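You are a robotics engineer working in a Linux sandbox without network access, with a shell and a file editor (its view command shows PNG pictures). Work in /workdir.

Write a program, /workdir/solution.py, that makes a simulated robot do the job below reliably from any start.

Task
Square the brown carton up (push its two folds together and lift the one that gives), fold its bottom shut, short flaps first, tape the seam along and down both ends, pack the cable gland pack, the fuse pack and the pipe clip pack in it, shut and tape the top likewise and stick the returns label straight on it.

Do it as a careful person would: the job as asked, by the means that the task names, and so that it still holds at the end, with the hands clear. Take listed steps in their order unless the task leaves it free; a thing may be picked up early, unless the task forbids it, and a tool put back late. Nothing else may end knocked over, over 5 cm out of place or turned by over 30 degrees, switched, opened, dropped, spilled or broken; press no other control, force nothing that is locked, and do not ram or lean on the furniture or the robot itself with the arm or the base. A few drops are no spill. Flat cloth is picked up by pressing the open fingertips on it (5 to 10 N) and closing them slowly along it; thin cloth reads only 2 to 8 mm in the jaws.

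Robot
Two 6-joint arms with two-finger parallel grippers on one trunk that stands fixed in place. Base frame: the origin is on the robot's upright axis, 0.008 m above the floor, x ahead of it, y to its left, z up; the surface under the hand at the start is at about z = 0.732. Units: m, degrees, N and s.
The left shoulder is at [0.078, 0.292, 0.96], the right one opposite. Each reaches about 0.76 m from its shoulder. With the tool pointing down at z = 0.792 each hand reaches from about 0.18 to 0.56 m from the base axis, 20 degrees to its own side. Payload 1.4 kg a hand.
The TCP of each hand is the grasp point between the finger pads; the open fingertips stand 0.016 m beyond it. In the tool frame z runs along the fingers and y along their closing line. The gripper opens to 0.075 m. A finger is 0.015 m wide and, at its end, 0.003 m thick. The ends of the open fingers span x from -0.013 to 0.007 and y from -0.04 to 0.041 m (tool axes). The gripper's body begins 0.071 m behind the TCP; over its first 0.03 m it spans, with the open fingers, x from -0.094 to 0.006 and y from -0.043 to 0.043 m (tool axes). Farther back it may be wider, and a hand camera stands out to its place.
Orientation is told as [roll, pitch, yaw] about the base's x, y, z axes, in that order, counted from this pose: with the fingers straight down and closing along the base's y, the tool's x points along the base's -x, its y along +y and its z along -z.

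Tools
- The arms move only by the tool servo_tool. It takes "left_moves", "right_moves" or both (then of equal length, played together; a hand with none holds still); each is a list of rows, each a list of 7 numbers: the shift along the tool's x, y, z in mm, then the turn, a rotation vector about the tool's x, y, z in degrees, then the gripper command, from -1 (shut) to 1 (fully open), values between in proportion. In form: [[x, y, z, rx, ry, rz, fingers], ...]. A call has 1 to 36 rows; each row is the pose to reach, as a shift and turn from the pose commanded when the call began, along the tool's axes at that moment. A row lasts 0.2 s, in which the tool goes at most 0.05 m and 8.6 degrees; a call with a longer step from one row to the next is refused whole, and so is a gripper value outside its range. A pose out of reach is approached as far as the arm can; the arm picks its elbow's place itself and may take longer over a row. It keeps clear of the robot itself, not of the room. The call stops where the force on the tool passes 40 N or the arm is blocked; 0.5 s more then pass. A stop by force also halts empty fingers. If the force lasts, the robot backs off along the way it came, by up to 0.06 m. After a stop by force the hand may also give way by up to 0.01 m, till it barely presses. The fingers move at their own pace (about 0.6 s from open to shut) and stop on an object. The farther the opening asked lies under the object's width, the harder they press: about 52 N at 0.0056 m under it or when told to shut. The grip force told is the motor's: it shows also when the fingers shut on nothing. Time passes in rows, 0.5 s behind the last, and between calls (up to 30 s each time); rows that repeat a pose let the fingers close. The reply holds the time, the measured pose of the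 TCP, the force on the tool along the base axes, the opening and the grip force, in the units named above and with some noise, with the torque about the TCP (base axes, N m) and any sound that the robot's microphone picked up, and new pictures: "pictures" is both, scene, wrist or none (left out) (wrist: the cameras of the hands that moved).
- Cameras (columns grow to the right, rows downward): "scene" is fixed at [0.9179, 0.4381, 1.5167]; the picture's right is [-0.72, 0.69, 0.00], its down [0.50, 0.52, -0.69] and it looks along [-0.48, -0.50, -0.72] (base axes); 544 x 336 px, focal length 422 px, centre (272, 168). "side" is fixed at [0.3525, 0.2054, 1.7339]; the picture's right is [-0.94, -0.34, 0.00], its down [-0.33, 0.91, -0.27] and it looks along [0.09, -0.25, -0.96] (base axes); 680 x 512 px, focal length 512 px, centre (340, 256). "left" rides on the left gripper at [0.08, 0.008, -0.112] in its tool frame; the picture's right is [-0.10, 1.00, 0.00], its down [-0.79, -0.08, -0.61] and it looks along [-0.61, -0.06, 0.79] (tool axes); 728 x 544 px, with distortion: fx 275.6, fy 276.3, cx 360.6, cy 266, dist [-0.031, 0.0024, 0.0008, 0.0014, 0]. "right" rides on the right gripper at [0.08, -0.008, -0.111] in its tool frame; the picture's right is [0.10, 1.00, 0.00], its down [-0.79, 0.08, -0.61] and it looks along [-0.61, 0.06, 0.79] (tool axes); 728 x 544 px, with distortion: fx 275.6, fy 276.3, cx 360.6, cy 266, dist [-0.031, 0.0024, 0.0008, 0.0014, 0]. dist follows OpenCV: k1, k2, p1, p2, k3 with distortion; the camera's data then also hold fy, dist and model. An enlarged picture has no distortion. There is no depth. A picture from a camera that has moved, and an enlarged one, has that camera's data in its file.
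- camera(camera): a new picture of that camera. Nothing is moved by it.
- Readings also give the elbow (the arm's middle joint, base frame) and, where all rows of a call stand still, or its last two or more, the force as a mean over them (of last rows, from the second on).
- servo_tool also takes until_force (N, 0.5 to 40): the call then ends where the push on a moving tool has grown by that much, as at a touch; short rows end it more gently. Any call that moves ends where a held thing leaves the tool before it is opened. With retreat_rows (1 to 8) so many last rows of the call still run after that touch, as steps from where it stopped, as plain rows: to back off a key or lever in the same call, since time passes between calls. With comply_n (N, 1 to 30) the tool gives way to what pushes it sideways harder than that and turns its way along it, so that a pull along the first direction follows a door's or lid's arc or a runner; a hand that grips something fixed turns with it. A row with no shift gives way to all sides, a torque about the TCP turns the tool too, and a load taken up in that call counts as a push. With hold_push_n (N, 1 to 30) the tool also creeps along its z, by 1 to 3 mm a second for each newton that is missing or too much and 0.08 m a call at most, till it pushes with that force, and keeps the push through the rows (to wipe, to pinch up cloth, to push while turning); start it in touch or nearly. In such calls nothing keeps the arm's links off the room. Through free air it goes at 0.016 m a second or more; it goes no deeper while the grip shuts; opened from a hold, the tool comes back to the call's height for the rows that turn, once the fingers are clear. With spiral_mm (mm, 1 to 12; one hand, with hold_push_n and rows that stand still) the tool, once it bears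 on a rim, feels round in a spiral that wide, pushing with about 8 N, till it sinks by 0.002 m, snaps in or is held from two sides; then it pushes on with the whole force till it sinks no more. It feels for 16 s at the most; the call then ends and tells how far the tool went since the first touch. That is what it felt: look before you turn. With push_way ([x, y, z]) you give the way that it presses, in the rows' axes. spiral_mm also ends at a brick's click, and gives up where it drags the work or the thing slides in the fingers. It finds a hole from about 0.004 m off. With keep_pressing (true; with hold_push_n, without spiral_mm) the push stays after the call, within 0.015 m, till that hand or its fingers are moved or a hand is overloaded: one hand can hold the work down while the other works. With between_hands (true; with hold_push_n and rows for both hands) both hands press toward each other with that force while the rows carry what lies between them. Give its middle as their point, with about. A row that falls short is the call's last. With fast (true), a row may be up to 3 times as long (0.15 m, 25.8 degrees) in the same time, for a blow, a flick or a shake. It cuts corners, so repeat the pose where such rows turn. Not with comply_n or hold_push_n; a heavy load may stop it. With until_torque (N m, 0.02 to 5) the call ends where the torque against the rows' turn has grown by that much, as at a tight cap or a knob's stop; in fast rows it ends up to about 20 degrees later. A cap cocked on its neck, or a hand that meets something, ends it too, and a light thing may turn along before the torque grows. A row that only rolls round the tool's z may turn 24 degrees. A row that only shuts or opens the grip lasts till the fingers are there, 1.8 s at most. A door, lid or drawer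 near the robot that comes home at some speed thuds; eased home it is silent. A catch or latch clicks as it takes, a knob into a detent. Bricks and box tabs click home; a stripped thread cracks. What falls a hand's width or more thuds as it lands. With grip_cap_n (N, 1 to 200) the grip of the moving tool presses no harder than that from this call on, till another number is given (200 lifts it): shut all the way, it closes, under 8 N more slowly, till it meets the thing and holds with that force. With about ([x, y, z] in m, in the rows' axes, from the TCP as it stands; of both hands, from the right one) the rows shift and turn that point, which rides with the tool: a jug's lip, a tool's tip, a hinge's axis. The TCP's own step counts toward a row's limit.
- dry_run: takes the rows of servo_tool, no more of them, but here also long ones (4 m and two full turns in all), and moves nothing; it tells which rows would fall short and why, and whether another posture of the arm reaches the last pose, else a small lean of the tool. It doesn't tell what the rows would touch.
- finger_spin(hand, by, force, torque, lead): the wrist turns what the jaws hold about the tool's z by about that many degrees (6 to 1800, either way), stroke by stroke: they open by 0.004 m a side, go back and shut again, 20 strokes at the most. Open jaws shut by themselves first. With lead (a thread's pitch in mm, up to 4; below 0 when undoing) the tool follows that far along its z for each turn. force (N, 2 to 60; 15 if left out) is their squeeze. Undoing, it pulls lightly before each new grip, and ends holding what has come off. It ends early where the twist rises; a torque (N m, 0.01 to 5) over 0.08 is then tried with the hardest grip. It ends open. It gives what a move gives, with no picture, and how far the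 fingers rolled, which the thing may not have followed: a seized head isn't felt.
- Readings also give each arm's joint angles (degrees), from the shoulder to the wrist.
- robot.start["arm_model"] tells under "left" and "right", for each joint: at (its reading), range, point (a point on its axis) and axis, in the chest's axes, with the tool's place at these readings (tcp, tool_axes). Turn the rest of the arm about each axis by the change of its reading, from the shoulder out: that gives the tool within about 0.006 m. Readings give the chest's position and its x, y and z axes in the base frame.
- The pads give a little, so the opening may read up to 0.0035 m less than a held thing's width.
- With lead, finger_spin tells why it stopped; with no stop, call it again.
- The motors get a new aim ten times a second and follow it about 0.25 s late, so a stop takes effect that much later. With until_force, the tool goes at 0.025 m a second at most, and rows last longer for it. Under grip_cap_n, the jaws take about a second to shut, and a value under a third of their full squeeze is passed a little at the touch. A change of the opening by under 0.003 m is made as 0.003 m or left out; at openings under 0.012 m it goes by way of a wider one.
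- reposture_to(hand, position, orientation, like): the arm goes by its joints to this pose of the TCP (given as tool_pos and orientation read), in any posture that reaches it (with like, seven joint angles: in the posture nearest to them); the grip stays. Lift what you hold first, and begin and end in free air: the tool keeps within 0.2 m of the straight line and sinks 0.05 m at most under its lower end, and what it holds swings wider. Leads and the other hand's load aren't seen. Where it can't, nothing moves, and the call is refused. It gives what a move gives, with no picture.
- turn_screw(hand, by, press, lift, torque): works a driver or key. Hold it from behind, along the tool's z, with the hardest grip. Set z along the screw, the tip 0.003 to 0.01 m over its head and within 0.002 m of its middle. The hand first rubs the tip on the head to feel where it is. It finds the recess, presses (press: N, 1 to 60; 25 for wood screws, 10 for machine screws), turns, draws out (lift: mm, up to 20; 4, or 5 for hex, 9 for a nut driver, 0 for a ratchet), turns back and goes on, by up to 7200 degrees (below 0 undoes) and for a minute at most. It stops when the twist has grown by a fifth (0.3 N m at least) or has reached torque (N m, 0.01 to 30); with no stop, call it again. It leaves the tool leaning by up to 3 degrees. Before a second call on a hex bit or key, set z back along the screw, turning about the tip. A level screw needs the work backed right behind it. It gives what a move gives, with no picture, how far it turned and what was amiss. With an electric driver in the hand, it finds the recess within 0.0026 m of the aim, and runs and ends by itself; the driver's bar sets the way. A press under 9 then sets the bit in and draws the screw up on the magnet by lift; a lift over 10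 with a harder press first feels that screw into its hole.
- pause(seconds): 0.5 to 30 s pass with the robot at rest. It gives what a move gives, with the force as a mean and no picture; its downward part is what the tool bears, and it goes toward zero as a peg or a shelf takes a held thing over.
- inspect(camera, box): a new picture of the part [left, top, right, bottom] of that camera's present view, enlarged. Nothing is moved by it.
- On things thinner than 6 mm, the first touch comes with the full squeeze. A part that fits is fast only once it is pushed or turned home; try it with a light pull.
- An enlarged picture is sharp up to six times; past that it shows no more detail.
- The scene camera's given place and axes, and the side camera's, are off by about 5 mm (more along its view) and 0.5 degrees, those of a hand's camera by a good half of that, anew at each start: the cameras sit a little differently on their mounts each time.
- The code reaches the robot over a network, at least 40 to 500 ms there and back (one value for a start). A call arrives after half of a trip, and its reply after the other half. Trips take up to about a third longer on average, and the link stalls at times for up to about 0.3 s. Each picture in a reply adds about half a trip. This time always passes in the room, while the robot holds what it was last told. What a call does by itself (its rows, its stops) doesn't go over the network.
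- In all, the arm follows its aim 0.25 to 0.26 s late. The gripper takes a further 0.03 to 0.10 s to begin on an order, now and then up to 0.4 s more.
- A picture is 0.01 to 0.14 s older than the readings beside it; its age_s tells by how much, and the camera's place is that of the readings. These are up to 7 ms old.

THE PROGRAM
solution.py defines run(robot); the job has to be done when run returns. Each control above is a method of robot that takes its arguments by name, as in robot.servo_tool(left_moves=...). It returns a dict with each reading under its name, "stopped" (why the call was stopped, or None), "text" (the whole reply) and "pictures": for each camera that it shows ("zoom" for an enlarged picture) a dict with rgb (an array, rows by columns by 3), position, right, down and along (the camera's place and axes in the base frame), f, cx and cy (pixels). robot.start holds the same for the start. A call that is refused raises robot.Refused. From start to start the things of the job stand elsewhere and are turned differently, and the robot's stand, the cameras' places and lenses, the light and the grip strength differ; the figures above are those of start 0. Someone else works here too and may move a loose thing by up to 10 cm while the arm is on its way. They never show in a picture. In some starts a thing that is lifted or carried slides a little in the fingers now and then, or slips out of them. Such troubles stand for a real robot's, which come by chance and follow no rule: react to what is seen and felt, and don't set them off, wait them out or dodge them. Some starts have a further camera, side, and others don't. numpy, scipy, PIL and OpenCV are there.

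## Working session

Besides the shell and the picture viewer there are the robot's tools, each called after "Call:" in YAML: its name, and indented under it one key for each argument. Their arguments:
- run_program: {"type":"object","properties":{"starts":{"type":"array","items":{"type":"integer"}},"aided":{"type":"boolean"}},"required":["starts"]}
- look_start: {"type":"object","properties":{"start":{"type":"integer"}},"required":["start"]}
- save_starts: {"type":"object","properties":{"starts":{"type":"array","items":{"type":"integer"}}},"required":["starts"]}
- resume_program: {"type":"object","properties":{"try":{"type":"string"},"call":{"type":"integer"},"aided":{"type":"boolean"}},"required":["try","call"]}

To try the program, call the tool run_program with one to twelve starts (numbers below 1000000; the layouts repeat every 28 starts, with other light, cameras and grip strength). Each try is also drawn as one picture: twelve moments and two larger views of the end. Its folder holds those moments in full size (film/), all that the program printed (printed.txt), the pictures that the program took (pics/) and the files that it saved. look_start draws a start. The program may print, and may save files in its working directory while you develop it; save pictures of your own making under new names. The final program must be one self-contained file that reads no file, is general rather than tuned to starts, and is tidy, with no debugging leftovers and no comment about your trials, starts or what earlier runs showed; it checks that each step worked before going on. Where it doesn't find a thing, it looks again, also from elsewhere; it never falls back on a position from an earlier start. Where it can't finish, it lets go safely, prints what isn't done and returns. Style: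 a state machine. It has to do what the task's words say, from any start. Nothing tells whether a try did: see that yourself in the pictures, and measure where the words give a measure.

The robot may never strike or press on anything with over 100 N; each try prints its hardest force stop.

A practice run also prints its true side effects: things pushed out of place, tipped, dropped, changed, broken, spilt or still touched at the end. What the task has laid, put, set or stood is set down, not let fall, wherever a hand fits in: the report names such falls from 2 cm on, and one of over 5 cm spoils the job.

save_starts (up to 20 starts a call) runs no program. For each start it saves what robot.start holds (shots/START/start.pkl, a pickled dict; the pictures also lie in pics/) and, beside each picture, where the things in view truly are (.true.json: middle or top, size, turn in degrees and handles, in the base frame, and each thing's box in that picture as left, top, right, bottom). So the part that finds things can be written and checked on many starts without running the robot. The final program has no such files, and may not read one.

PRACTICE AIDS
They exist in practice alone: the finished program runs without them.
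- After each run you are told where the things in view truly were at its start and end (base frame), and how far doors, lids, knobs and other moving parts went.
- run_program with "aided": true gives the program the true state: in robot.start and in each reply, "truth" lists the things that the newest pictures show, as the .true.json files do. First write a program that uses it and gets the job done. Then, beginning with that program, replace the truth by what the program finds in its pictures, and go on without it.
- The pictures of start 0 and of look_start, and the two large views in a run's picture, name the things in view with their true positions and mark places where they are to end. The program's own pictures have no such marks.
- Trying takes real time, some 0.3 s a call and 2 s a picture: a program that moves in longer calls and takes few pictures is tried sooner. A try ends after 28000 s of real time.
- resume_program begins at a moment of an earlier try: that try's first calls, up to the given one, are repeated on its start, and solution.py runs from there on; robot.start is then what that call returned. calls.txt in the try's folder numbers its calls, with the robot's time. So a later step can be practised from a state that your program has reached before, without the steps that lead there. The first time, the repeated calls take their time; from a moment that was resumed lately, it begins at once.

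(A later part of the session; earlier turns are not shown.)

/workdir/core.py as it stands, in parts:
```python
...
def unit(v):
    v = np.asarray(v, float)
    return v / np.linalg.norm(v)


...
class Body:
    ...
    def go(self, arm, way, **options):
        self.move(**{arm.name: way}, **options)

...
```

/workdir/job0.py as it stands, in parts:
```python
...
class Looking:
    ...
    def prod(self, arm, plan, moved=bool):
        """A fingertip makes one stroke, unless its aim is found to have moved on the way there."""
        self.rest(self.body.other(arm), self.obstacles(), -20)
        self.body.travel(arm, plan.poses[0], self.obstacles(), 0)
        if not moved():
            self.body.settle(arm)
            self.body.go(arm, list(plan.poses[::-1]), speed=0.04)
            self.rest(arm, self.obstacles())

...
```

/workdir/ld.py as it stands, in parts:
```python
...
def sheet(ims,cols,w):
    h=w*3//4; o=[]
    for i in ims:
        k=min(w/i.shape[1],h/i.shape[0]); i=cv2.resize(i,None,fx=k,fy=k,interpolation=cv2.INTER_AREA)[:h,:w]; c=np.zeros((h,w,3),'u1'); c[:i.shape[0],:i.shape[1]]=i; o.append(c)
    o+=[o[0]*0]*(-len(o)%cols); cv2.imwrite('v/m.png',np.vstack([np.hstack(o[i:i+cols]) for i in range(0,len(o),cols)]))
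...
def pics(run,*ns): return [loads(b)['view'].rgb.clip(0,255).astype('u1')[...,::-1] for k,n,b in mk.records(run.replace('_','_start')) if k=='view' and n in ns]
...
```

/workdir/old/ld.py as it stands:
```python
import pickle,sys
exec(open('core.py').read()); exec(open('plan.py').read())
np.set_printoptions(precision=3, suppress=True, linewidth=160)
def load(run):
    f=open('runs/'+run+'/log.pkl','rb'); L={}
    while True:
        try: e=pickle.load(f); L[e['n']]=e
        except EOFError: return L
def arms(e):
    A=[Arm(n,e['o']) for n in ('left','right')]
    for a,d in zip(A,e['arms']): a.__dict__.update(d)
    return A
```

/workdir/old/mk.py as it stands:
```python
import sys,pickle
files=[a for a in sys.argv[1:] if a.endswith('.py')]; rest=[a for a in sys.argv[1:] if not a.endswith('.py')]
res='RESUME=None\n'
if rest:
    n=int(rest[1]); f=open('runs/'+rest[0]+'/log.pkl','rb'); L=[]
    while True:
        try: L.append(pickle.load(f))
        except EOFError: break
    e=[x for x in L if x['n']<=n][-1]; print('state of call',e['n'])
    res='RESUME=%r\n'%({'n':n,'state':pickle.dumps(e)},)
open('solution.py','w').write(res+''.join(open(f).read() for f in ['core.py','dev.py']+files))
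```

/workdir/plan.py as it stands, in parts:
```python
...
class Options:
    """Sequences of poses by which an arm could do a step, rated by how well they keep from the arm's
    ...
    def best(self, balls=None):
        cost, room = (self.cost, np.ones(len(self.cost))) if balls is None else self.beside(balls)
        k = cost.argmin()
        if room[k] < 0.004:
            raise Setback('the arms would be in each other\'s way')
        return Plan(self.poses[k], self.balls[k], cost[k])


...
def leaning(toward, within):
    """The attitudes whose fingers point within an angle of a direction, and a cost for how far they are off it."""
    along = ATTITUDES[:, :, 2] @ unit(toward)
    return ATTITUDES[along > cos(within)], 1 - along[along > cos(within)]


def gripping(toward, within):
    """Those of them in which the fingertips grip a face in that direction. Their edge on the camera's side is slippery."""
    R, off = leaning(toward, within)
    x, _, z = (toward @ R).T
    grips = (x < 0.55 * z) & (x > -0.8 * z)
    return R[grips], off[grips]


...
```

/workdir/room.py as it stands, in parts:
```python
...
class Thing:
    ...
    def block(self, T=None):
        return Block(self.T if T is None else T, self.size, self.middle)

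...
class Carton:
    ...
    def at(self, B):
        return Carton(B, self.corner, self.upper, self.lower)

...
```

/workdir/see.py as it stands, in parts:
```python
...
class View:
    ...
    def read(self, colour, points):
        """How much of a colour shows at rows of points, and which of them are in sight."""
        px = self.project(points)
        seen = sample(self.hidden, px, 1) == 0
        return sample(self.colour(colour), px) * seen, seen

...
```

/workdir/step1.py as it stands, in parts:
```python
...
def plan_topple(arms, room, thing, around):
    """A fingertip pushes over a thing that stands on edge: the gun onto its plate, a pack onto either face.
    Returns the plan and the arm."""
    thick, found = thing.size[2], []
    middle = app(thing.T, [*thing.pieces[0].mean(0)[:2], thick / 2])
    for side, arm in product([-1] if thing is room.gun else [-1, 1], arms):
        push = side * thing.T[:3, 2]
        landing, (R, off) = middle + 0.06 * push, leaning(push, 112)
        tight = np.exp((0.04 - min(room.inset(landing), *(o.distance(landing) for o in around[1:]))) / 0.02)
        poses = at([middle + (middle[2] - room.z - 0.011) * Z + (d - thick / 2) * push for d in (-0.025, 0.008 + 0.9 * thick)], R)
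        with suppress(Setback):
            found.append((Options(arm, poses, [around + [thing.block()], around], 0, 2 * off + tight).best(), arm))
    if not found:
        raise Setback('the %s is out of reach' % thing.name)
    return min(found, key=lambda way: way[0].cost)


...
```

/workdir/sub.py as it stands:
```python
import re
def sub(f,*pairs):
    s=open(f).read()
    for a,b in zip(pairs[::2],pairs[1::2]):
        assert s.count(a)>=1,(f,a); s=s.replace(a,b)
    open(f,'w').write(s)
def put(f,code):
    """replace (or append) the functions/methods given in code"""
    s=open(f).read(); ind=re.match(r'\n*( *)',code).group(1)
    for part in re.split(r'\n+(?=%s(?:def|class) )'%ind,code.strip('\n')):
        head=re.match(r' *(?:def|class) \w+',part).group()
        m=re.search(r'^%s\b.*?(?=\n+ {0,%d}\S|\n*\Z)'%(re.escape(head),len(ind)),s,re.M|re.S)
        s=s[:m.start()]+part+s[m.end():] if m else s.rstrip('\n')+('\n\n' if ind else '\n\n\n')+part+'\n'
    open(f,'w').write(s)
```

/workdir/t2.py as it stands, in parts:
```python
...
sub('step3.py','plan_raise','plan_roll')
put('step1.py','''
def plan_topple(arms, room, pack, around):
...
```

```bash
cd /workdir && python3 - <<'E'
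from sub import *
sub('step1.py','''    """A fingertip pushes over a thing that stands on edge: the gun onto its plate, a pack onto either face.
    Returns the plan and the arm."""''','''    """A fingertip pushes over a thing that stands on edge: the gun onto its plate, a pack onto either face.
    A low one would only slide, so it is rolled over by its top. Returns the plan and the arm."""''',
'''    for side, arm in product([-1] if thing is room.gun else [-1, 1], arms):
        push = side * thing.T[:3, 2]
        landing, (R, off) = middle + 0.06 * push, leaning(push, 112)
''','''    top = middle + (middle[2] - room.z) * Z
    for side, arm in product([-1] if thing is room.gun else [-1, 1], arms):
        push = side * thing.T[:3, 2]
        landing = middle + 0.06 * push
''','''        poses = at([middle + (middle[2] - room.z - 0.011) * Z + (d - thick / 2) * push for d in (-0.025, 0.008 + 0.9 * thick)], R)
        with suppress(Setback):
            found.append((Options(arm, poses, [around + [thing.block()], around], 0, 2 * off + tight).best(), arm))
''','''        if top[2] - room.z > 2 * thick:
            (R, off), stroke = leaning(push, 112), [(-0.025 - thick / 2, -0.011), (0.008 + 0.4 * thick, -0.011)]
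        else:
            (R, off), stroke = gripping(unit(-Z - 0.3 * push), 50), [(0.004, 0.025), (0.004, -0.006), (0.055, -0.013), (0.055, 0.025)]
        poses = at([top + along * push + up * Z for along, up in stroke], R)
        with suppress(Setback):
            found.append((Options(arm, poses, [around + [thing.block()]] + [around] * (len(stroke) - 1), 0, 2 * off + tight).best(), arm))
''')
sub('job0.py',"self.body.go(arm, list(plan.poses[::-1]), speed=0.04)","self.body.go(arm, [*plan.poses[1:], plan.poses[0]], speed=0.04)")
E
sed -n 135,170p room.py; grep -n "def plan_shove\|def plan_nudge\|def plan_prod" -A14 step*.py | cut -d- -f3-; sed -n 135,148p job1.py; python3 mk.py until=stow_pack 137_start98 stow_pack
```

```text
TABLE, LABEL_HEIGHT = 1.38, 0.0755
HUB, HANDLE = disc(0.0365, (-0.001, 0.009, 0.054)), cuboid((0.126, 0.02, 0.029), (-0.125, -0.02, 0.03))
ROLL = disc(0.046, (0, 0.009, 0.029))
SLANT = pose(R=rot(X, -29.5))
ROLLER = np.array([0.105, -0.0555, 0.029])

# What matters in carrying a thing: its weight and middle, its working point, balls that enclose it, its width
# between the jaws, how wide they open and how hard they grip for it, and how far it may lie off in them.
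Load = namedtuple('Load', 'weight middle contact balls width gap force slack')
GUN = Load(4.3, [0, -0.01, 0.029], ROLLER,
           np.array([(0.03 * cos(a), 0.009 + 0.03 * sin(a), 0.029, 0.031) for a in range(0, 360, 60)]
                    + [(0.07, -0.04, 0.029, 0.028), (0.092, -0.05, 0.015, 0.016), (0.092, -0.05, 0.043, 0.016)]
                    + [(x, -0.02, 0.029, 0.018) for x in (-0.08, -0.11, -0.14, -0.17)]), 0.022, 0.05, 200, 0.009)


def pack_load(size):
    radius = size[2] / 2
    balls = [(x, y, radius, radius) for x in np.linspace(-1, 1, 4) * (size[0] / 2 - 0.7 * radius)
             for y in np.array([-1, 1]) * (size[1] / 2 - 0.7 * radius)]
    return Load(1.0, radius * Z, radius * Z, np.array(balls), size[1], OPEN, 25, 0.012)


class Room:
    """The table and what stands on it."""

    def __init__(self):
        self.z, self.edge = 0.74, None
        self.flat = Blank('carton', 'brown', ajar(FLAT), (0.37, 0.25, 0.013), (0, 0), MIDDLE_PART, range(-180, 0, 10))
        self.gun = Gun('tape gun', 'blue', [HUB, HANDLE], (0.307, 0.125, 0.058), (-0.038, -0.003),
                       RIGHT_PART, range(-90, 91, 9), GUN)
        self.label = Thing('returns label', 'white', [cuboid((0.076, 0.114, 0.0002), (0, 0, LABEL_HEIGHT))],
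                           (0.12, 0.118, 0.075), (0, 0.026), LEFT_PART, range(-180, 0, 10))
        self.leaflet = Thing('leaflet', 'white', [app(SLANT, cuboid((0.42, 0.002, 0.303), (0, 0, 0.1515)))],
                             (0.42, 0.193, 0.265), (0, 0.0965), BACK_PART, range(-160, -39, 5))
        self.packs = [Thing(name, colour, [cuboid(size, (0, 0, size[2] / 2))], size, (0, 0), LEFT_PART, range(0, 180, 12), pack_load(size))
                      for name, colour, size in (('cable gland pack', 'yellow', (0.1, 0.054, 0.04)),
step1.py:186:def plan_shove(arms, carton, there, around):
    """One fingertip pushes low on a wall, so that the carton slides and turns toward a pose. Returns the plan and the arm."""
    B, found = carton.B, []
    up, half = B[2, :3].round(), np.array([0.114, 0.079, 0.05])
    wanted = np.r_[(there - B)[:2, 3], 0.3 * np.radians(wrap(heading(there[:, 0]) - heading(B[:, 0])))]
    for out, along, arm in product([out for out in (X, -X, Y, -Y) if not out @ up], (-0.8, 0, 0.8), arms):
        lever, push = B[:3, :3] @ (half * (out + along * cross(up, out))), -B[:3, :3] @ out
        spin = cross(lever, push)[2] / (0.1 ** 2 + lever @ lever)
        motion = np.r_[(push - spin * cross(Z, lever))[:2], 0.3 * spin]
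        length = min(0.05, wanted @ motion / (motion @ motion))
        if length > 0.005:
            R, off = gripping(push, 61)
            poses = at([B[:3, 3] + lever - 0.04 * Z + d * push for d in (-0.025, length)], R)
            with suppress(Setback):
                cost = 2 * off + 200 * np.linalg.norm(wanted - length * motion)
        for k in (2, 3, 4, 5):
            lead(k, SQUEEZE, 0.5, 0.04)
        carton.B = there
        for k, squeeze in ((5, 3), (5, 0), (6, 0)):
            lead(k, squeeze)
        for arm in body.arms:
            self.rest(arm, self.obstacles())
        self.locate()

    def shove(self, there):
        plan, arm = plan_shove(self.body.arms, self.carton, there, self.room.around())
        self.prod(arm, plan, self.moved)
        self.locate()

resume 137_start98 420
```

Call:
resume_program:
  try: "137_start98"
  call: 420
  aided: true

```text
start 98: the program ran to its end; ended at 705 s after 53 calls; force stops 0; side effects: pk glands is still touched; picture: runs/138_start98/film.png
truly, at the start (base frame, m): brown carton middle [0.459, -0.199, 0.735], turned -82.0 degrees; cable gland pack middle [0.522, 0.021, 0.753], turned 158.0 degrees; brown carton inside top [0.415, -0.205, 0.812], turned -82.0 degrees; fuse pack middle [0.447, 0.171, 0.743], turned -37.0 degrees; pipe clip pack middle [0.401, 0.007, 0.752], turned -131.0 degrees; returns label middle [0.607, 0.17, 0.809], turned -98.0 degrees; brown carton left bottom flap middle [0.37, -0.175, 0.742], turned to 0.0 degrees (shut 90.0, open 0.0); brown carton front bottom flap middle [0.371, -0.21, 0.735], turned to 0.0 degrees (shut 90.0, open 0.0); brown carton left wall middle [0.454, -0.164, 0.742], turned to 2.0 degrees (shut 90.0, open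 0.0); brown carton back bottom flap middle [0.39, -0.359, 0.744], turned to 0.0 degrees (shut 90.0, open 0.0); brown carton back wall middle [0.478, -0.347, 0.744], turned to 178.0 degrees (shut 90.0, open 0.0); brown carton left top flap middle [0.538, -0.153, 0.742], turned to 0.0 degrees (shut 90.0, open 0.0); brown carton front top flap middle [0.547, -0.187, 0.735], turned to 0.0 degrees (shut 90.0, open 0.0); brown carton back top flap middle [0.567, -0.336, 0.744], turned to 0.0 degrees (shut 90.0, open 0.0)
truly, at the end (base frame, m): brown carton middle [0.509, -0.032, 0.786], turned -45.0 degrees; cable gland pack middle [0.475, 0.297, 0.772], turned -78.0 degrees; brown carton inside top [0.455, -0.086, 0.741], turned -45.0 degrees; fuse pack middle [0.447, 0.171, 0.743], turned -37.0 degrees; pipe clip pack middle [0.62, 0.344, 0.752], turned 136.0 degrees; returns label middle [0.607, 0.17, 0.809], turned -98.0 degrees; label feeder middle [0.632, 0.166, 0.771], turned -98.0 degrees; brown carton left wall middle [0.378, -0.009, 0.786], turned to 87.5 degrees (shut 90.0, open 0.0); brown carton back top flap middle [0.405, -0.145, 0.875], turned to 0.3 degrees (shut 90.0, open 0.0); brown carton left top flap middle [0.378, -0.01, 0.871], turned to 0.2 degrees (shut 90.0, open 0.0); blue tape gun middle [0.423, -0.471, 0.762], turned 50.0 degrees; brown carton left bottom flap middle [0.406, -0.035, 0.739], turned to 89.9 degrees (shut 90.0, open 0.0); brown carton front top flap middle [0.51, -0.031, 0.875], turned to -1.4 degrees (shut 90.0, open 0.0); brown carton front bottom flap middle [0.482, -0.059, 0.735], turned to 90.2 degrees (shut 90.0, open 0.0); brown carton back wall middle [0.405, -0.145, 0.786], turned to 92.5 degrees (shut 90.0, open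 0.0); brown carton right top flap middle [0.536, -0.167, 0.871], turned to -0.0 degrees (shut 90.0, open 0.0)
truly, parts that move: brown carton left bottom flap turns from 90 (shut) to 0 (open) degrees: 0 at the start, 0 to 114.3 on the way, 89.9 at the end; brown carton front bottom flap turns from 90 (shut) to 0 (open) degrees: 0 at the start, -3.5 to 90.3 on the way, 90.2 at the end; brown carton left wall turns from 90 (shut) to 0 (open) degrees: 2 at the start, 2 to 135 on the way, 87.5 at the end; brown carton back bottom flap turns from 90 (shut) to 0 (open) degrees: 0 at the start, -7.1 to 90.3 on the way, 90.2 at the end; brown carton back wall turns from 90 (shut) to 0 (open) degrees: 178 at the start, 45 to 178 on the way, 92.5 at the end; brown carton left top flap turns from 90 (shut) to 0 (open) degrees: 0 at the start, 0 to 0.3 on the way, 0.2 at the end; brown carton front top flap turns from 90 (shut) to 0 (open) degrees: 0 at the start, -8.9 to 2.6 on the way, -1.4 at the end; brown carton back top flap turns from 90 (shut) to 0 (open) degrees: 0 at the start, -0.2 to 8.9 on the way, 0.3 at the end
```

```bash
cd /workdir && W=150 ./lg 138_98 420 500 "travel|settle|False [12] share"; python3 mk.py 137_start101 take_label
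```

```text
= 420 stow_pack 532s wall 88 bbf=90 fbf=90 lbf=90 @457,-88,786 y-45 t90
!STOP 422 stopped in row 5 (left hand): the held thing left the tool; the commanded pose is now the measured one
stow_pack: an arm has been stopped
  424 come_away l 568,253,918 e 0,0,0 F 0,-0,-0 g 0 | r 304,-257,1021 e 0,-0,-1 F -0,-0,1 g 0
~ 437 cable gland pack True 3 share 0.74 ('590,240', 100) ('589,262,783', -79.0) -100,0,0 90
  440 prod l 594,217,824 e -1,1,0 F -1,-0,1 g 0
~ 447 cable gland pack True 3 share 0.50 ('497,300', 100) ('520,304,760', -80.0) 0,100,0 90
  453 prod l 513,301,815 e -0,-2,1 F -1,0,1 g 0
~ 460 cable gland pack True 3 share 0.12 ('476,298', 100) ('475,296,753', -80.0) 0,0,100 0
= 460 take_pack 575s wall 88 bbf=90 fbf=90 lbf=90 @457,-88,786 y-45 t90
~ 464 carton 0.750728862973761 4 share 0.75 452,-91,788 y-45.7 c94 0,0,0,0
  470 fetch l 482,269,747 e 1,0,-0 F 0,-1,-3 g 74
  471 grip l 481,268,746 e 0,-1,-1 F 0,-0,-2 g 53
  472 fetch l 474,295,769 e -2,-1,0 F -0,0,2 g 53
~ 473 hold ('0,0,-1', '0,0,0', '475,295,768') ('475,297,772', 1)
= 473 stow_pack 588s wall 88 fbf=90 lbf=90 @457,-88,786 y-45 t90
Not done: pack the cable gland pack, pack the fuse pack, pack the pipe clip pack, fold the top, tape the top, put the tape gun back, stick the label o
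= end 473 588s wall 88 fbf=90 lbf=90 @457,-88,786 y-45 t90
resume 137_start101 668
```

Call:
resume_program:
  try: "137_start101"
  call: 668
  aided: true

```text
start 101: the program ran to its end; ended at 1377 s after 51 calls; force stops 0; side effects: none; picture: runs/139_start101/film.png
truly, at the start (base frame, m): brown carton middle [0.468, 0.028, 0.75], turned -73.0 degrees; cable gland pack middle [0.383, 0.209, 0.768], turned 0.0 degrees; brown carton inside top [0.425, 0.015, 0.827], turned -73.0 degrees; fuse pack middle [0.486, 0.23, 0.758], turned -74.0 degrees; pipe clip pack middle [0.488, 0.44, 0.767], turned -58.0 degrees; returns label middle [0.614, 0.271, 0.824], turned -113.0 degrees; brown carton left bottom flap middle [0.376, 0.037, 0.757], turned to 0.0 degrees (shut 90.0, open 0.0); brown carton front bottom flap middle [0.383, 0.002, 0.75], turned to 0.0 degrees (shut 90.0, open 0.0); brown carton back bottom flap middle [0.427, -0.141, 0.759], turned to 0.0 degrees (shut 90.0, open 0.0); brown carton left wall middle [0.457, 0.062, 0.757], turned to 2.0 degrees (shut 90.0, open 0.0); brown carton back wall middle [0.512, -0.115, 0.759], turned to 178.0 degrees (shut 90.0, open 0.0); label feeder middle [0.638, 0.262, 0.786], turned -113.0 degrees; brown carton left top flap middle [0.538, 0.087, 0.757], turned to 0.0 degrees (shut 90.0, open 0.0); brown carton front top flap middle [0.552, 0.055, 0.75], turned to 0.0 degrees (shut 90.0, open 0.0); brown carton back top flap middle [0.597, -0.089, 0.759], turned to 0.0 degrees (shut 90.0, open 0.0)
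truly, at the end (base frame, m): brown carton middle [0.517, -0.024, 0.801], turned -43.0 degrees; cable gland pack middle [0.528, -0.082, 0.775], turned -47.0 degrees; brown carton inside top [0.465, -0.08, 0.756], turned -43.0 degrees; fuse pack middle [0.514, -0.117, 0.805], turned -42.0 degrees; pipe clip pack middle [0.487, -0.14, 0.774], turned -42.0 degrees; returns label middle [0.496, -0.061, 0.853], turned -132.0 degrees; brown carton back top flap middle [0.442, -0.112, 0.851], turned to 90.2 degrees (shut 90.0, open 0.0); brown carton back wall middle [0.416, -0.14, 0.801], turned to 91.9 degrees (shut 90.0, open 0.0); brown carton right top flap middle [0.52, -0.133, 0.848], turned to 90.0 degrees (shut 90.0, open 0.0); brown carton left top flap middle [0.413, -0.031, 0.848], turned to 90.0 degrees (shut 90.0, open 0.0); brown carton front top flap middle [0.491, -0.052, 0.851], turned to 90.3 degrees (shut 90.0, open 0.0); brown carton back bottom flap middle [0.442, -0.112, 0.75], turned to 90.0 degrees (shut 90.0, open 0.0); brown carton right wall middle [0.549, -0.158, 0.801], turned to 88.1 degrees (shut 90.0, open 0.0); brown carton left wall middle [0.384, -0.006, 0.801], turned to 88.1 degrees (shut 90.0, open 0.0); brown carton left bottom flap middle [0.413, -0.031, 0.754], turned to 89.7 degrees (shut 90.0, open 0.0); brown carton front bottom flap middle [0.491, -0.052, 0.75], turned to 90.0 degrees (shut 90.0, open 0.0)
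truly, parts that move: brown carton left bottom flap turns from 90 (shut) to 0 (open) degrees: 0 at the start, 0 to 114 on the way, 89.7 at the end; brown carton front bottom flap turns from 90 (shut) to 0 (open) degrees: 0 at the start, -2.3 to 90.3 on the way, 90 at the end; brown carton back bottom flap turns from 90 (shut) to 0 (open) degrees: 0 at the start, -7.1 to 90.3 on the way, 90 at the end; brown carton left wall turns from 90 (shut) to 0 (open) degrees: 2 at the start, 2 to 135 on the way, 88.1 at the end; brown carton back wall turns from 90 (shut) to 0 (open) degrees: 178 at the start, 45 to 178 on the way, 91.9 at the end; brown carton left top flap turns from 90 (shut) to 0 (open) degrees: 0 at the start, 0 to 112.7 on the way, 90 at the end; brown carton front top flap turns from 90 (shut) to 0 (open) degrees: 0 at the start, -9.3 to 90.3 on the way, 90.3 at the end; brown carton back top flap turns from 90 (shut) to 0 (open) degrees: 0 at the start, -0.3 to 90.3 on the way, 90.2 at the end
```

```bash
cd /workdir && W=110 ./lg 139_101 678 800 "travel|settle"; W=170 ./lg 137_99 76 125 "settle"; cat job1.py | sed -n 1,128p
```

```text
  682 take_label l 579,286,826 e 1,2,3 F 2,-1,-2 g 28
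  684 grip l 578,284,824 e -0,0,2 F 5,-2,-4 g 3
  685 take_label l 549,294,961 e -1,-2,-2 F -1,1,1 g 0
= 686 lay_label 1192s wall 88 bbf=90 btf=90 ftf=90 lbf=90 ltf=90 rtf=90 @466,-82,801 y-43 t90
~ 691 carton 0.8451730418943534 4 share 0.85 473,-86,800 y-42.9 c92 90,90,90,90
  692 lay_label l 491,-51,971 e -1,1,-1 F 2,-2,-2 g 0
  695 lay_label l 470,-36,866 e -1,-3,2 F -1,2,1 g 0
= 695 press_label 1209s wall 88 bbf=90 btf=90 fbf=90 ftf=90 lbf=90 ltf=90 rtf=90 @466,-82,801 y-43 t90
  697 press_label r 523,-88,851 e -1,-1,-1 F 0,1,-9 g 0
  698 press_label r 523,-88,875 e -2,-1,-3 F -0,0,1 g 0
  699 press_label r 499,-66,851 e -2,-1,-1 F 0,0,-9 g 0
  700 press_label r 498,-67,850 e -2,-2,-2 F 0,0,-15 g 0
  701 grip l 470,-35,866 e -1,-2,2 F -1,1,1 g 12
  702 press_label l 433,0,864 e -1,-1,-0 F -1,1,1 g 12
  703 withdraw l 396,34,899 e -2,-0,0 F -2,3,2 g 12
  705 press_label r 498,-67,874 e -3,-2,-3 F -0,-0,3 g 0
  706 press_label r 468,-37,852 e -1,-2,-0 F 1,1,-9 g 0
  707 press_label r 468,-39,874 e -1,-3,-3 F -1,-0,3 g 0
  708 withdraw r 467,-58,932 e -2,-2,-1 F -0,-0,3 g 0
= 709 check_label 1259s wall 88 bbf=90 btf=90 fbf=90 ftf=90 lbf=90 ltf=90 rtf=90 @466,-82,801 y-43 t90
~ 713 carton 0.8151595744680851 4 share 0.82 474,-86,800 y-43.3 c92 90,90,90,90
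The job is done.
= end 719 1269s wall 88 bbf=90 btf=90 fbf=90 ftf=90 lbf=90 ltf=90 rtf=90 @466,-82,801 y-43 t90
~ 76 cable gland pack True 3 share 0.96 ('342,401', -45) ('344,397,750', 135.0)
= 76 square 866s wall 2 
  77 travel l 478,46,775 e -1,2,-0 F -0,-0,-1 g 0
  78 travel r 477,-361,775 e 2,-2,-3 F 0,1,-0 g 11
~ 82 carton True 4 share 0.99 ('472,-155', -91) ('476,-80,732', -91.0)
  83 squeeze l 480,45,734 e 1,-0,-1 F 0,-0,-2 g 0 | r 476,-359,739 e 1,-1,0 F 0,1,-2 g 11
  84 squeeze l 479,47,730 e 0,2,-5 F -0,-1,-5 g 0 | r 474,-360,734 e -1,-2,-4 F 0,1,-4 g 11
  85 squeeze l 478,32,731 e -1,-4,-3 F -0,-8,-5 g 0 | r 469,-339,736 e -6,10,-3 F 1,7,-3 g 10
  86 squeeze l 478,31,732 e -1,-5,-3 F -0,-11,-5 g 0 | r 468,-338,735 e -7,12,-3 F 0,11,-4 g 10
  87 squeeze l 478,30,731 e -2,-6,-3 F -0,-13,-5 g 0 | r 468,-334,763 e -7,16,5 F 1,12,0 g 10
  88 squeeze l 478,28,732 e -2,-8,-2 F -0,-20,-6 g 0 | r 468,-324,787 e -6,25,19 F 1,19,-3 g 10
  89 squeeze l 478,28,732 e -1,-8,-2 F -0,-19,-5 g 0 | r 468,-322,793 e -7,20,14 F 1,17,-3 g 10
  90 squeeze l 478,29,732 e -1,-6,-2 F -0,-15,-4 g 0 | r 469,-318,806 e -6,15,8 F 1,14,-3 g 14
  91 squeeze l 478,31,732 e -1,-5,-2 F -0,-11,-1 g 0 | r 470,-303,828 e -5,17,11 F 0,11,-5 g 18
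  92 squeeze l 478,32,731 e -1,-3,-2 F 0,-7,0 g 0 | r 471,-282,848 e -4,17,8 F 0,6,-3 g 26
  93 squeeze l 478,33,731 e -1,-2,-2 F 0,-4,-1 g 0 | r 472,-262,860 e -4,9,0 F 0,3,-1 g 26
  94 squeeze l 479,34,731 e -1,-1,-1 F 1,-4,-1 g 0 | r 472,-233,871 e -4,5,-5 F 0,3,-1 g 26
  95 squeeze l 475,15,777 e -4,-8,-2 F -1,-2,2 g 0 | r 472,-216,879 e -4,9,-3 F 0,2,0 g 26
  96 squeeze l 476,-9,821 e -3,-10,-1 F -0,-2,3 g 0 | r 473,-202,886 e -3,9,1 F 0,2,-0 g 26
  97 squeeze l 473,-31,853 e -5,-11,0 F -0,-2,2 g 0 | r 474,-189,889 e -2,11,4 F 0,2,-0 g 26
  98 squeeze l 476,-35,868 e -2,11,-12 F 0,-8,1 g 0 | r 477,-189,890 e 1,1,4 F 0,6,-1 g 26
  100 squeeze l 476,-33,816 e -2,-7,1 F 0,-0,0 g 0 | r 473,-203,884 e -3,7,0 F -0,-0,-0 g 26
  101 squeeze l 482,-25,738 e 3,-4,6 F 0,-1,-1 g 0 | r 474,-220,877 e -2,3,-6 F -0,-1,1 g 26
  102 squeeze l 478,-21,734 e -0,-1,2 F -0,-0,-1 g 0 | r 474,-245,884 e -2,2,-1 F -0,-1,0 g 26
  103 squeeze l 478,-16,732 e -0,-6,5 F 0,1,-1 g 0 | r 474,-278,887 e -1,0,-1 F -1,-0,-0 g 26
  104 let_go l 474,20,762 e -4,-1,-4 F -0,1,2 g 0 | r 469,-316,919 e -1,1,-1 F -1,-1,0 g 26
~ 108 carton 0.0 4 share 0.43 472,-135,811 y-90.7 c90 0,0,0,0
  109 travel l 421,23,942 e -1,-1,-3 F -0,1,1 g 0
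~ 113 carton 0.0 4 share 0.42 472,-135,811 y-90.7 c90 0,0,0,0
  114 travel r 436,-221,933 e 2,0,-0 F -0,0,-2 g 26
~ 118 carton 0.0 4 share 0.26 472,-135,811 y-90.7 c90 0,0,0,0
!SETBACK 118 the carton is not as it should be ['square:2093', 'locate:1878']
square: the carton is not as it should be
  119 come_away l 421,23,942 e -1,-1,-3 F -0,1,1 g 0 | r 436,-221,933 e 2,1,-0 F -0,0,-2 g 26
  120 travel l 306,301,1021 e -1,1,-1 F -0,0,0 g 0
!STOP 121 stopped in row 6 (right hand): the held thing left the tool; the commanded pose is now the measured one
  122 travel r 306,-301,1023 e -2,-1,1 F -0,-0,-1 g 0
= 122 arrange 937s wall 86  @281,-381,806 y-95 t9


class Squaring(Looking):
    """From the flat carton to the tube that stands bottom up."""

    def arrange(self):
        """Makes room: puts packs aside and slides the flat carton to where both hands can get at its folds."""
        room, body = self.room, self.body
        if self.carton and self.glimpse():
            return self.stand
        self.carton, self.work = None, plan_place(room)
        if self.setbacks['square']:
            room.flat.gauge(self.glances(room.flat.T[:3, 3], 0.3))
        if room.flat.corner > FLAT:
            return self.square
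        for _ in range(4):
            self.sight(room.flat)
            path, claimed = plan_layout(body.arms, room, self.work)
            for pack in room.packs:
                if pack.block().distance(claimed).min() < 0.01:
                    self.put_aside(pack, claimed)
            if len(path) == 1:
                return self.square
            choices = [(0, 0.1, 0.01), (-0.04, 0.15, 0.01), (-0.09, 0.16, 0.01)], [(0, -0.1, 0.011)]
            self.slide(body.arms, path, [points @ path[3, :3, :3] for points in choices], room.around())
            room.flat.T = path[-1]
        raise Setback('the flat carton does not slide into place')

    def square(self):
        """Pushes the folds together, lifts the right one, and folds the carton well past square, since it springs back.
        With each attempt the right finger meets its fold at another height."""
        body, room = self.body, self.room
        slants = rate_squaring(body.arms, room.flat.T[None], room.around(*room.packs))[1][0]
        gap = (0.011, 0.007, 0.014)[self.setbacks['square'] % 3]

        def ways(stage, force, down=(0, 0), raised=0.0):
            A, B = (room.flat.T @ T for T in at_folds(*stage, slants=slants, gap=gap))
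            push = force * unit(app(B, TIP) - app(A, TIP))
            return (Way(A, push * [1, 1, 0] - down[0] * Z, 0),
                    Way(shifted(B, raised * Z), -push - down[1] * Z, np.interp(stage[0], [20, 45], [gap, 0.025])))

        def squeeze(*steps, speed=0.06):
            for step in steps:
                body.move(*ways(*step), speed=speed)
                if max(np.linalg.norm(arm.error()) for arm in body.arms) > 0.065:
                    raise Setback('a finger has slipped off its fold')
            return np.linalg.norm(app(self.left.T, TIP) - app(self.right.T, TIP))

        def let_go():
            body.move(*(backed(arm.goal, 0.05) for arm in body.arms), speed=0.1)

        def prise():
            span = squeeze((beside, 0, (4, 3)), ((FLAT,), 8, (4, 3)), ((FLAT,), 12, (5, 4)), speed=0.05)
            squeeze(((FLAT,), 14, (5, -1), 0.02), ((FLAT,), 21, (6, -1), 0.03), speed=0.04)
            if squeeze(*OPENING[:3]) > span - 0.011:
                squeeze(((18,), 13, (4, 0)), ((FLAT,), 10), (beside, 0))
                let_go()
                raise Setback('the carton has not opened')
            return OPENING[3:]

        corner = room.flat.corner
        beside = corner, 0, 0.035, 0.009 if corner == FLAT else 0.015
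        self.bring({arm: Way(shifted(way.T, 0.04 * Z), gap=way.gap) for arm, way in zip(body.arms, ways(beside, 0))})
        if not self.sight(room.flat):
            return self.arrange
        squeeze((beside, 0), speed=0.05)
        squeeze(*prise() if corner == FLAT else [((corner,), 5, (4, 0))] + [step for step in OPENING if step[0][0] > corner])
        squeeze(*((overfolded(angle), 5, (-0.5, -0.5)) for angle in (90, 110, 125, 140)), speed=0.08)
        body.wait(8)
        squeeze(((120, 22, 0.08), 3), ((97, 0, 0.09), 1.5), ((88, 0, 0.09), 0.5), ((80, 0, 0.09, 0.012), 0))
        let_go()
        self.carton = Carton(room.flat.T @ LYING)
        self.locate()
        if abs(self.carton.corner - 90) < 15:
            self.done.add('square the carton')
        return self.stand

    def stand(self):
        """Takes the lying carton by its upper flap and stands it on its other end."""
        if self.carton.B[2, 2] > 0.5:
            return self.take_pack if self.carton.upper_end() == 'top' else self.turn_gun
        self.lift_by_flap()
        return self.stand

    def lift_by_flap(self):
        """Where the hand cannot get at the flap, the carton is only brought back to where it ought to lie."""
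        body, arm, carton = self.body, self.left, self.carton
        path = stand_path(carton, self.work)
        try:
            poses, balls, _ = plan_stand(arm, path, carton.corner, self.room.around())
        except Setback:
            return self.lift_by_walls(0.02 * Y, 0.102, self.work @ ON_ITS_SIDE if carton.lower == SHUT else self.room.flat.T @ LYING)
        self.stand_by(self.right, [Balls(balls.reshape(-1, 4))] + [block for B in path for block in carton.at(B).blocks()])
        body.travel(arm, poses[0], self.obstacles(), 0.05)
        if self.moved():
            return
        body.go(arm, [poses[1], Way(shifted(poses[1], 0.005 * Z), gap=0.018)], speed=0.1)
        if body.grip(arm, 0, 40) < 0.001:
            raise Setback('the flap was missed')
        arm.carry(1.0, app(inv(poses[2]), path[1, :3, 3]))
        standing = shifted(self.work, -carton.ends()[0] * Z)
        carton.others = [standing, carton.B]
        body.go(arm, list(poses[2:-2]), speed=0.12)
        body.settle(arm)
        body.go(arm, poses[-2], speed=0.04)
        carton.B = standing
        arm.carry()
        body.go(arm, [poses[-2], Way(poses[-2], gap=0.012)], rest=3)
        body.grip(arm, 0.05)
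        body.go(arm, poses[-1], speed=0.1)
        self.locate()

    def lift_by_walls(self, pivot, height, there):
        """Both hands lift the carton between two fingertips, under which it is free to swing, and set it down in a new pose."""
        body, carton = self.body, self.carton
        try:
            path, plans = plan_lift(body.arms, carton, there, pivot, self.room.z + height, self.room.around())
        except Setback:
            return self.shove(there)

        def lead(k, squeeze, lift=0.0, speed=0.06):
            body.move(*(Way(plan.poses[k], arm.sign * squeeze * path[k][:3, 0] + lift * Z) for arm, plan in zip(body.arms, plans)), speed=speed)
            if max(np.linalg.norm(arm.error()) for arm in body.arms) > 0.016:
                body.move(*(shifted(arm.goal, -0.03 * arm.sign * path[k][:3, 0]) for arm in body.arms), speed=speed)
                body.clear(*body.arms)
                raise Setback('the carton has slipped from between the hands')

        self.bring({arm: Way(plan.poses[0], gap=0) for arm, plan in zip(body.arms, plans)})
```

```bash
cd /workdir && cat > t.py <<'E'
exec(open('ld.py').read())
sheet(pics('137_99',105,106,108,115,116,118),3,520)
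E
python3 t.py; grep -n "def at_folds" -B12 -A50 step1.py | cut -d- -f2-; W=170 ./lg 137_104 64 135 "settle|travel"
```

```text
    best = np.argsort(cost)[:min(120, np.isfinite(cost).sum())]
    spots = np.concatenate([spots[good][best] @ pose(R=rot(Z, turn)) for turn in (0, 180)])
    return plan_carry(arm, pack, pack_holds(pack), spots, around, np.tile(cost[best], 2))


# ---------------------------------------------------------------- squaring the carton and standing it up

LYING, SQUEEZE = pose((-0.02, 0, 0.079), rot(X, 90)), 7
# Steps of opening the carton: the angle at its corners, the push between its folds, and the push of each hand downward.
OPENING = [((18,), 20, (5, 0)), ((26,), 16, (4, 0)), ((34,), 13, (4, 0)), ((45,), 9, (4, 0)), ((57,), 6, (4, 0)), ((70,), 5, (3, 0))]


60:def at_folds(corner, roll=0.0, foot=0.035, off=0.0, slants=(0, 0), gap=0.011):
    """The two tools at the folds of the opening carton, in the frame of the flat one. The carton is opened by
    `corner` and rolled about its lowest hinge, which lies at `foot`. While it is flat the trailing fingers stand
    on the table, which puts the leading ones at the height of the folds."""
    hinge = np.array([foot, 0, BOARD])
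    folds = hinge + LENGTH * (sin(roll) * Z - cos(roll) * X), hinge + WIDTH * (cos(corner - roll) * X + sin(corner - roll) * Z)
    across, notched = unit(folds[1] - folds[0]), ramp(corner, 20, 70)
    left = rot(Z, slants[0] / 3) @ rot(X, slants[0]) @ rot(Y, -np.interp(corner, [30, 70, 140], [20, 35, 48]))
    right = rot(X, slants[1]) @ rot(Y, np.interp(corner, [0, 70, 140], [25, 50, 58]))
    return (at(folds[0] - (0.003 + off) * across, left @ aim(-Z, x=-Y), TIP + [0.005, -0.003, 0])[0],
            at(folds[1] + (0.002 - 0.006 * notched + off) * across, right @ aim(-Z, x=-Y), TIP + [0.005, (0.003 + gap / 2) * (1 - notched), 0])[0])


def overfolded(corner):
    """The roll that keeps the folds level while the carton is folded past square, and where its foot is then."""
    return corner, 0.6 * max(0, corner - 70), np.interp(corner, [70, 140], [0.035, 0.06])


def stand_path(carton, work):
    """The carton on its way to stand at the work place, with its seam level. Hanging by its flap it droops, so
    it is turned a little past upright."""
    B, path = carton.B, []
    turn = wrap(heading(work[:, 0]) - heading(B[:, 0]))
    roll = heading((B[:3, :3].T @ rot(Z, -turn) @ work[:3, 1])[1:])
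    for t, past, lift in ((0, 0, 0), (0.25, 0, 0.015), (0.5, 0, 0.025), (0.8, 0, 0.025), (1, 6, 0.02), (1, 3.5, 0)):
        R = rot(Z, turn * t) @ B[:3, :3] @ rot(X, roll * t - past)
        foot = min(R[2] @ (0, y, z) for y in (-0.079, 0.079) for z in carton.ends())
        path.append(pose((*blend(B, work, t)[:2, 3], work[2, 3] + lift - foot), R))


def plan_stand(arm, path, corner, around):
    """The tool holds the upper long flap along the path. It comes at it a little from above."""
    ways, choices = [], np.array([(slant, dip) for slant in range(-60, 1, 10) for dip in (12, 20)])
    for slant, dip in choices:
        poses = path @ flap_frame(pose(), 1, 0, corner) @ pose((0, 0.075 * cos(corner), 0.057), rot(X, slant) @ aim(-Z, x=Y))
        poses[0] = turned(poses[0], poses[0, :3, 3], path[0, :3, 0], -dip)
        ways.append([shifted(poses[0], 0.05 * path[0, :3, 2]), *poses, backed(poses[-1], 0.07)])
    return Options(arm, ways, [around] * len(ways[0]), 0.05, (choices[:, 0] / 50) ** 2 + (choices[:, 1] - 12) / 6).best()


def overreach(spots):
    """How much farther places are from the left shoulder than suits its hand."""
    return np.linalg.norm(spots[..., :2, 3] - [0.078, 0.292], axis=-1) - 0.585


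def plan_place(room):
    """Where the carton is best stood to be worked on: clear of the table's edge, and within the left hand's reach."""
    spots = places(np.arange(0.38, 0.55, 0.005), np.arange(-0.2, -0.02, 0.005), (-42, -44, -46), room.z)
    off = (spots[:, :2, 3] - [0.435, -0.09]) / [0.03, 0.04]
    cost = dot(off, off) + ((heading(spots[:, :, 0].T) - np.interp(spots[:, 0, 3], [0.45, 0.51], [-46, -42])) / 2) ** 2
~ 64 carton True 4 share 0.94 ('433,-3', -69) ('417,66,739', -70.0)
= 64 square 863s wall 2  @443,-4,744 y-70 t0
~ 70 carton True 4 share 0.96 ('433,-3', -69) ('417,66,739', -70.0)
  71 squeeze l 367,184,739 e -0,-1,-0 F -0,1,2 g 0 | r 511,-193,744 e 0,-1,0 F 0,1,-1 g 11
  72 squeeze l 365,185,736 e -2,0,-3 F -0,1,-2 g 0 | r 508,-194,740 e -2,-2,-4 F 0,1,-3 g 11
  73 squeeze l 376,172,740 e 6,-5,1 F 3,-7,-5 g 0 | r 503,-181,742 e -4,2,-2 F -2,8,-5 g 10
  74 squeeze l 376,171,740 e 6,-6,1 F 4,-11,-5 g 0 | r 501,-180,741 e -7,4,-3 F -4,11,-6 g 10
  75 squeeze l 406,129,762 e 36,-48,22 F 1,-1,1 g 0 | r 458,-114,783 e -49,69,19 F 0,-1,2 g 11
!SETBACK 75 a finger has slipped off its fold ['square:2087', 'prise:2074', 'squeeze:2066']
square: a finger has slipped off its fold
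  76 come_away l 377,173,740 e 7,-4,1 F -0,0,-0 g 0 | r 503,-179,765 e -4,4,1 F 0,-1,1 g 11
  77 retrace l 377,173,740 e 7,-4,1 F -0,0,-0 g 0 | r 504,-179,765 e -4,4,1 F 0,-1,0 g 11
  78 retrace l 377,173,740 e 7,-4,1 F -0,0,-0 g 0 | r 510,-180,749 e 3,4,5 F -0,0,-2 g 11
  79 retrace l 377,173,740 e 7,-4,1 F -0,0,-0 g 0 | r 510,-180,749 e 3,4,5 F -0,0,-2 g 11
  80 retrace l 368,183,738 e 1,-2,-2 F -0,1,2 g 0 | r 510,-188,748 e -1,4,4 F 0,-0,-1 g 11
  81 retrace l 368,183,738 e 1,-2,-2 F -0,1,2 g 0 | r 510,-188,749 e -1,4,5 F 0,-0,-1 g 11
  82 retrace l 365,184,781 e -1,-1,1 F 0,0,1 g 0 | r 508,-188,784 e -3,4,0 F -0,-1,1 g 11
= 84 arrange 884s wall 2  @463,-51,744 y-75 t0
~ 92 carton True 4 share 0.90 ('453,-50', -75) ('444,21,739', -75.0)
  95 slide l 457,51,745 e 1,1,-1 F -0,-1,-7 g 0 | r 449,-152,746 e 0,-2,-1 F -0,1,-8 g 0
  96 slide l 421,112,745 e -10,12,-1 F -1,2,-7 g 0 | r 436,-90,747 e -3,10,-0 F -1,3,-6 g 0
  97 slide l 418,111,785 e -2,-0,-0 F 0,0,2 g 0 | r 436,-92,786 e -0,-2,-1 F 0,0,1 g 0
~ 101 carton True 4 share 0.93 ('427,9', -68) ('411,77,739', -69.0)
= 101 square 908s wall 2  @438,8,744 y-69 t0
~ 107 carton True 4 share 0.94 ('428,9', -69) ('411,77,739', -69.0)
  108 squeeze l 358,197,740 e -1,0,1 F 0,-1,-2 g 0 | r 507,-177,745 e -0,0,1 F 0,0,-0 g 6
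  109 squeeze l 356,198,736 e -3,2,-3 F -0,-0,-4 g 0 | r 502,-178,739 e -4,-1,-6 F 0,0,-2 g 6
  110 squeeze l 365,185,741 e 3,-2,1 F 3,-8,-7 g 0 | r 495,-164,741 e -9,4,-4 F -2,7,-4 g 6
  111 squeeze l 366,184,741 e 3,-4,1 F 4,-11,-7 g 0 | r 494,-163,741 e -10,6,-4 F -4,11,-5 g 5
  112 squeeze l 366,184,741 e 3,-4,2 F 5,-13,-7 g 0 | r 494,-161,765 e -10,8,1 F -4,12,0 g 5
  113 squeeze l 367,182,742 e 4,-6,2 F 8,-19,-7 g 0 | r 494,-156,782 e -10,12,7 F -6,18,-1 g 5
  114 squeeze l 367,183,741 e 4,-5,2 F 7,-18,-7 g 0 | r 493,-157,783 e -8,5,-3 F -7,17,1 g 5
  115 squeeze l 366,184,741 e 4,-4,2 F 6,-15,-6 g 0 | r 492,-159,794 e -5,-6,-11 F -5,14,3 g 10
  116 squeeze l 366,186,740 e 3,-2,2 F 5,-12,-6 g 0 | r 494,-157,814 e 2,-15,-10 F -4,14,1 g 16
  117 squeeze l 367,185,741 e 4,-3,2 F 4,-12,-7 g 0 | r 494,-160,780 e -7,2,-6 F -4,11,-1 g 6
  118 squeeze l 367,185,741 e 4,-3,2 F 3,-9,-2 g 0 | r 496,-163,742 e -7,6,-2 F -3,9,-2 g 6
  119 squeeze l 355,195,738 e -4,-1,-2 F 0,2,5 g 0 | r 503,-176,745 e -4,1,-0 F -0,-1,1 g 7
  120 let_go l 351,211,787 e -2,-2,1 F -0,2,5 g 0 | r 496,-203,785 e -5,-0,-3 F -0,-1,2 g 7
!SETBACK 120 the carton has not opened ['square:2087', 'prise:2078']
square: the carton has not opened
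  121 come_away l 351,211,787 e -2,-2,1 F -0,2,5 g 0 | r 495,-203,784 e -5,-0,-3 F -0,-1,2 g 7
= 123 arrange 936s wall 2  @438,8,744 y-69 t0
~ 131 carton True 4 share 0.90 ('428,9', -69) ('412,78,739', -69.0)
= 131 square 947s wall 2  @438,8,744 y-69 t0
```

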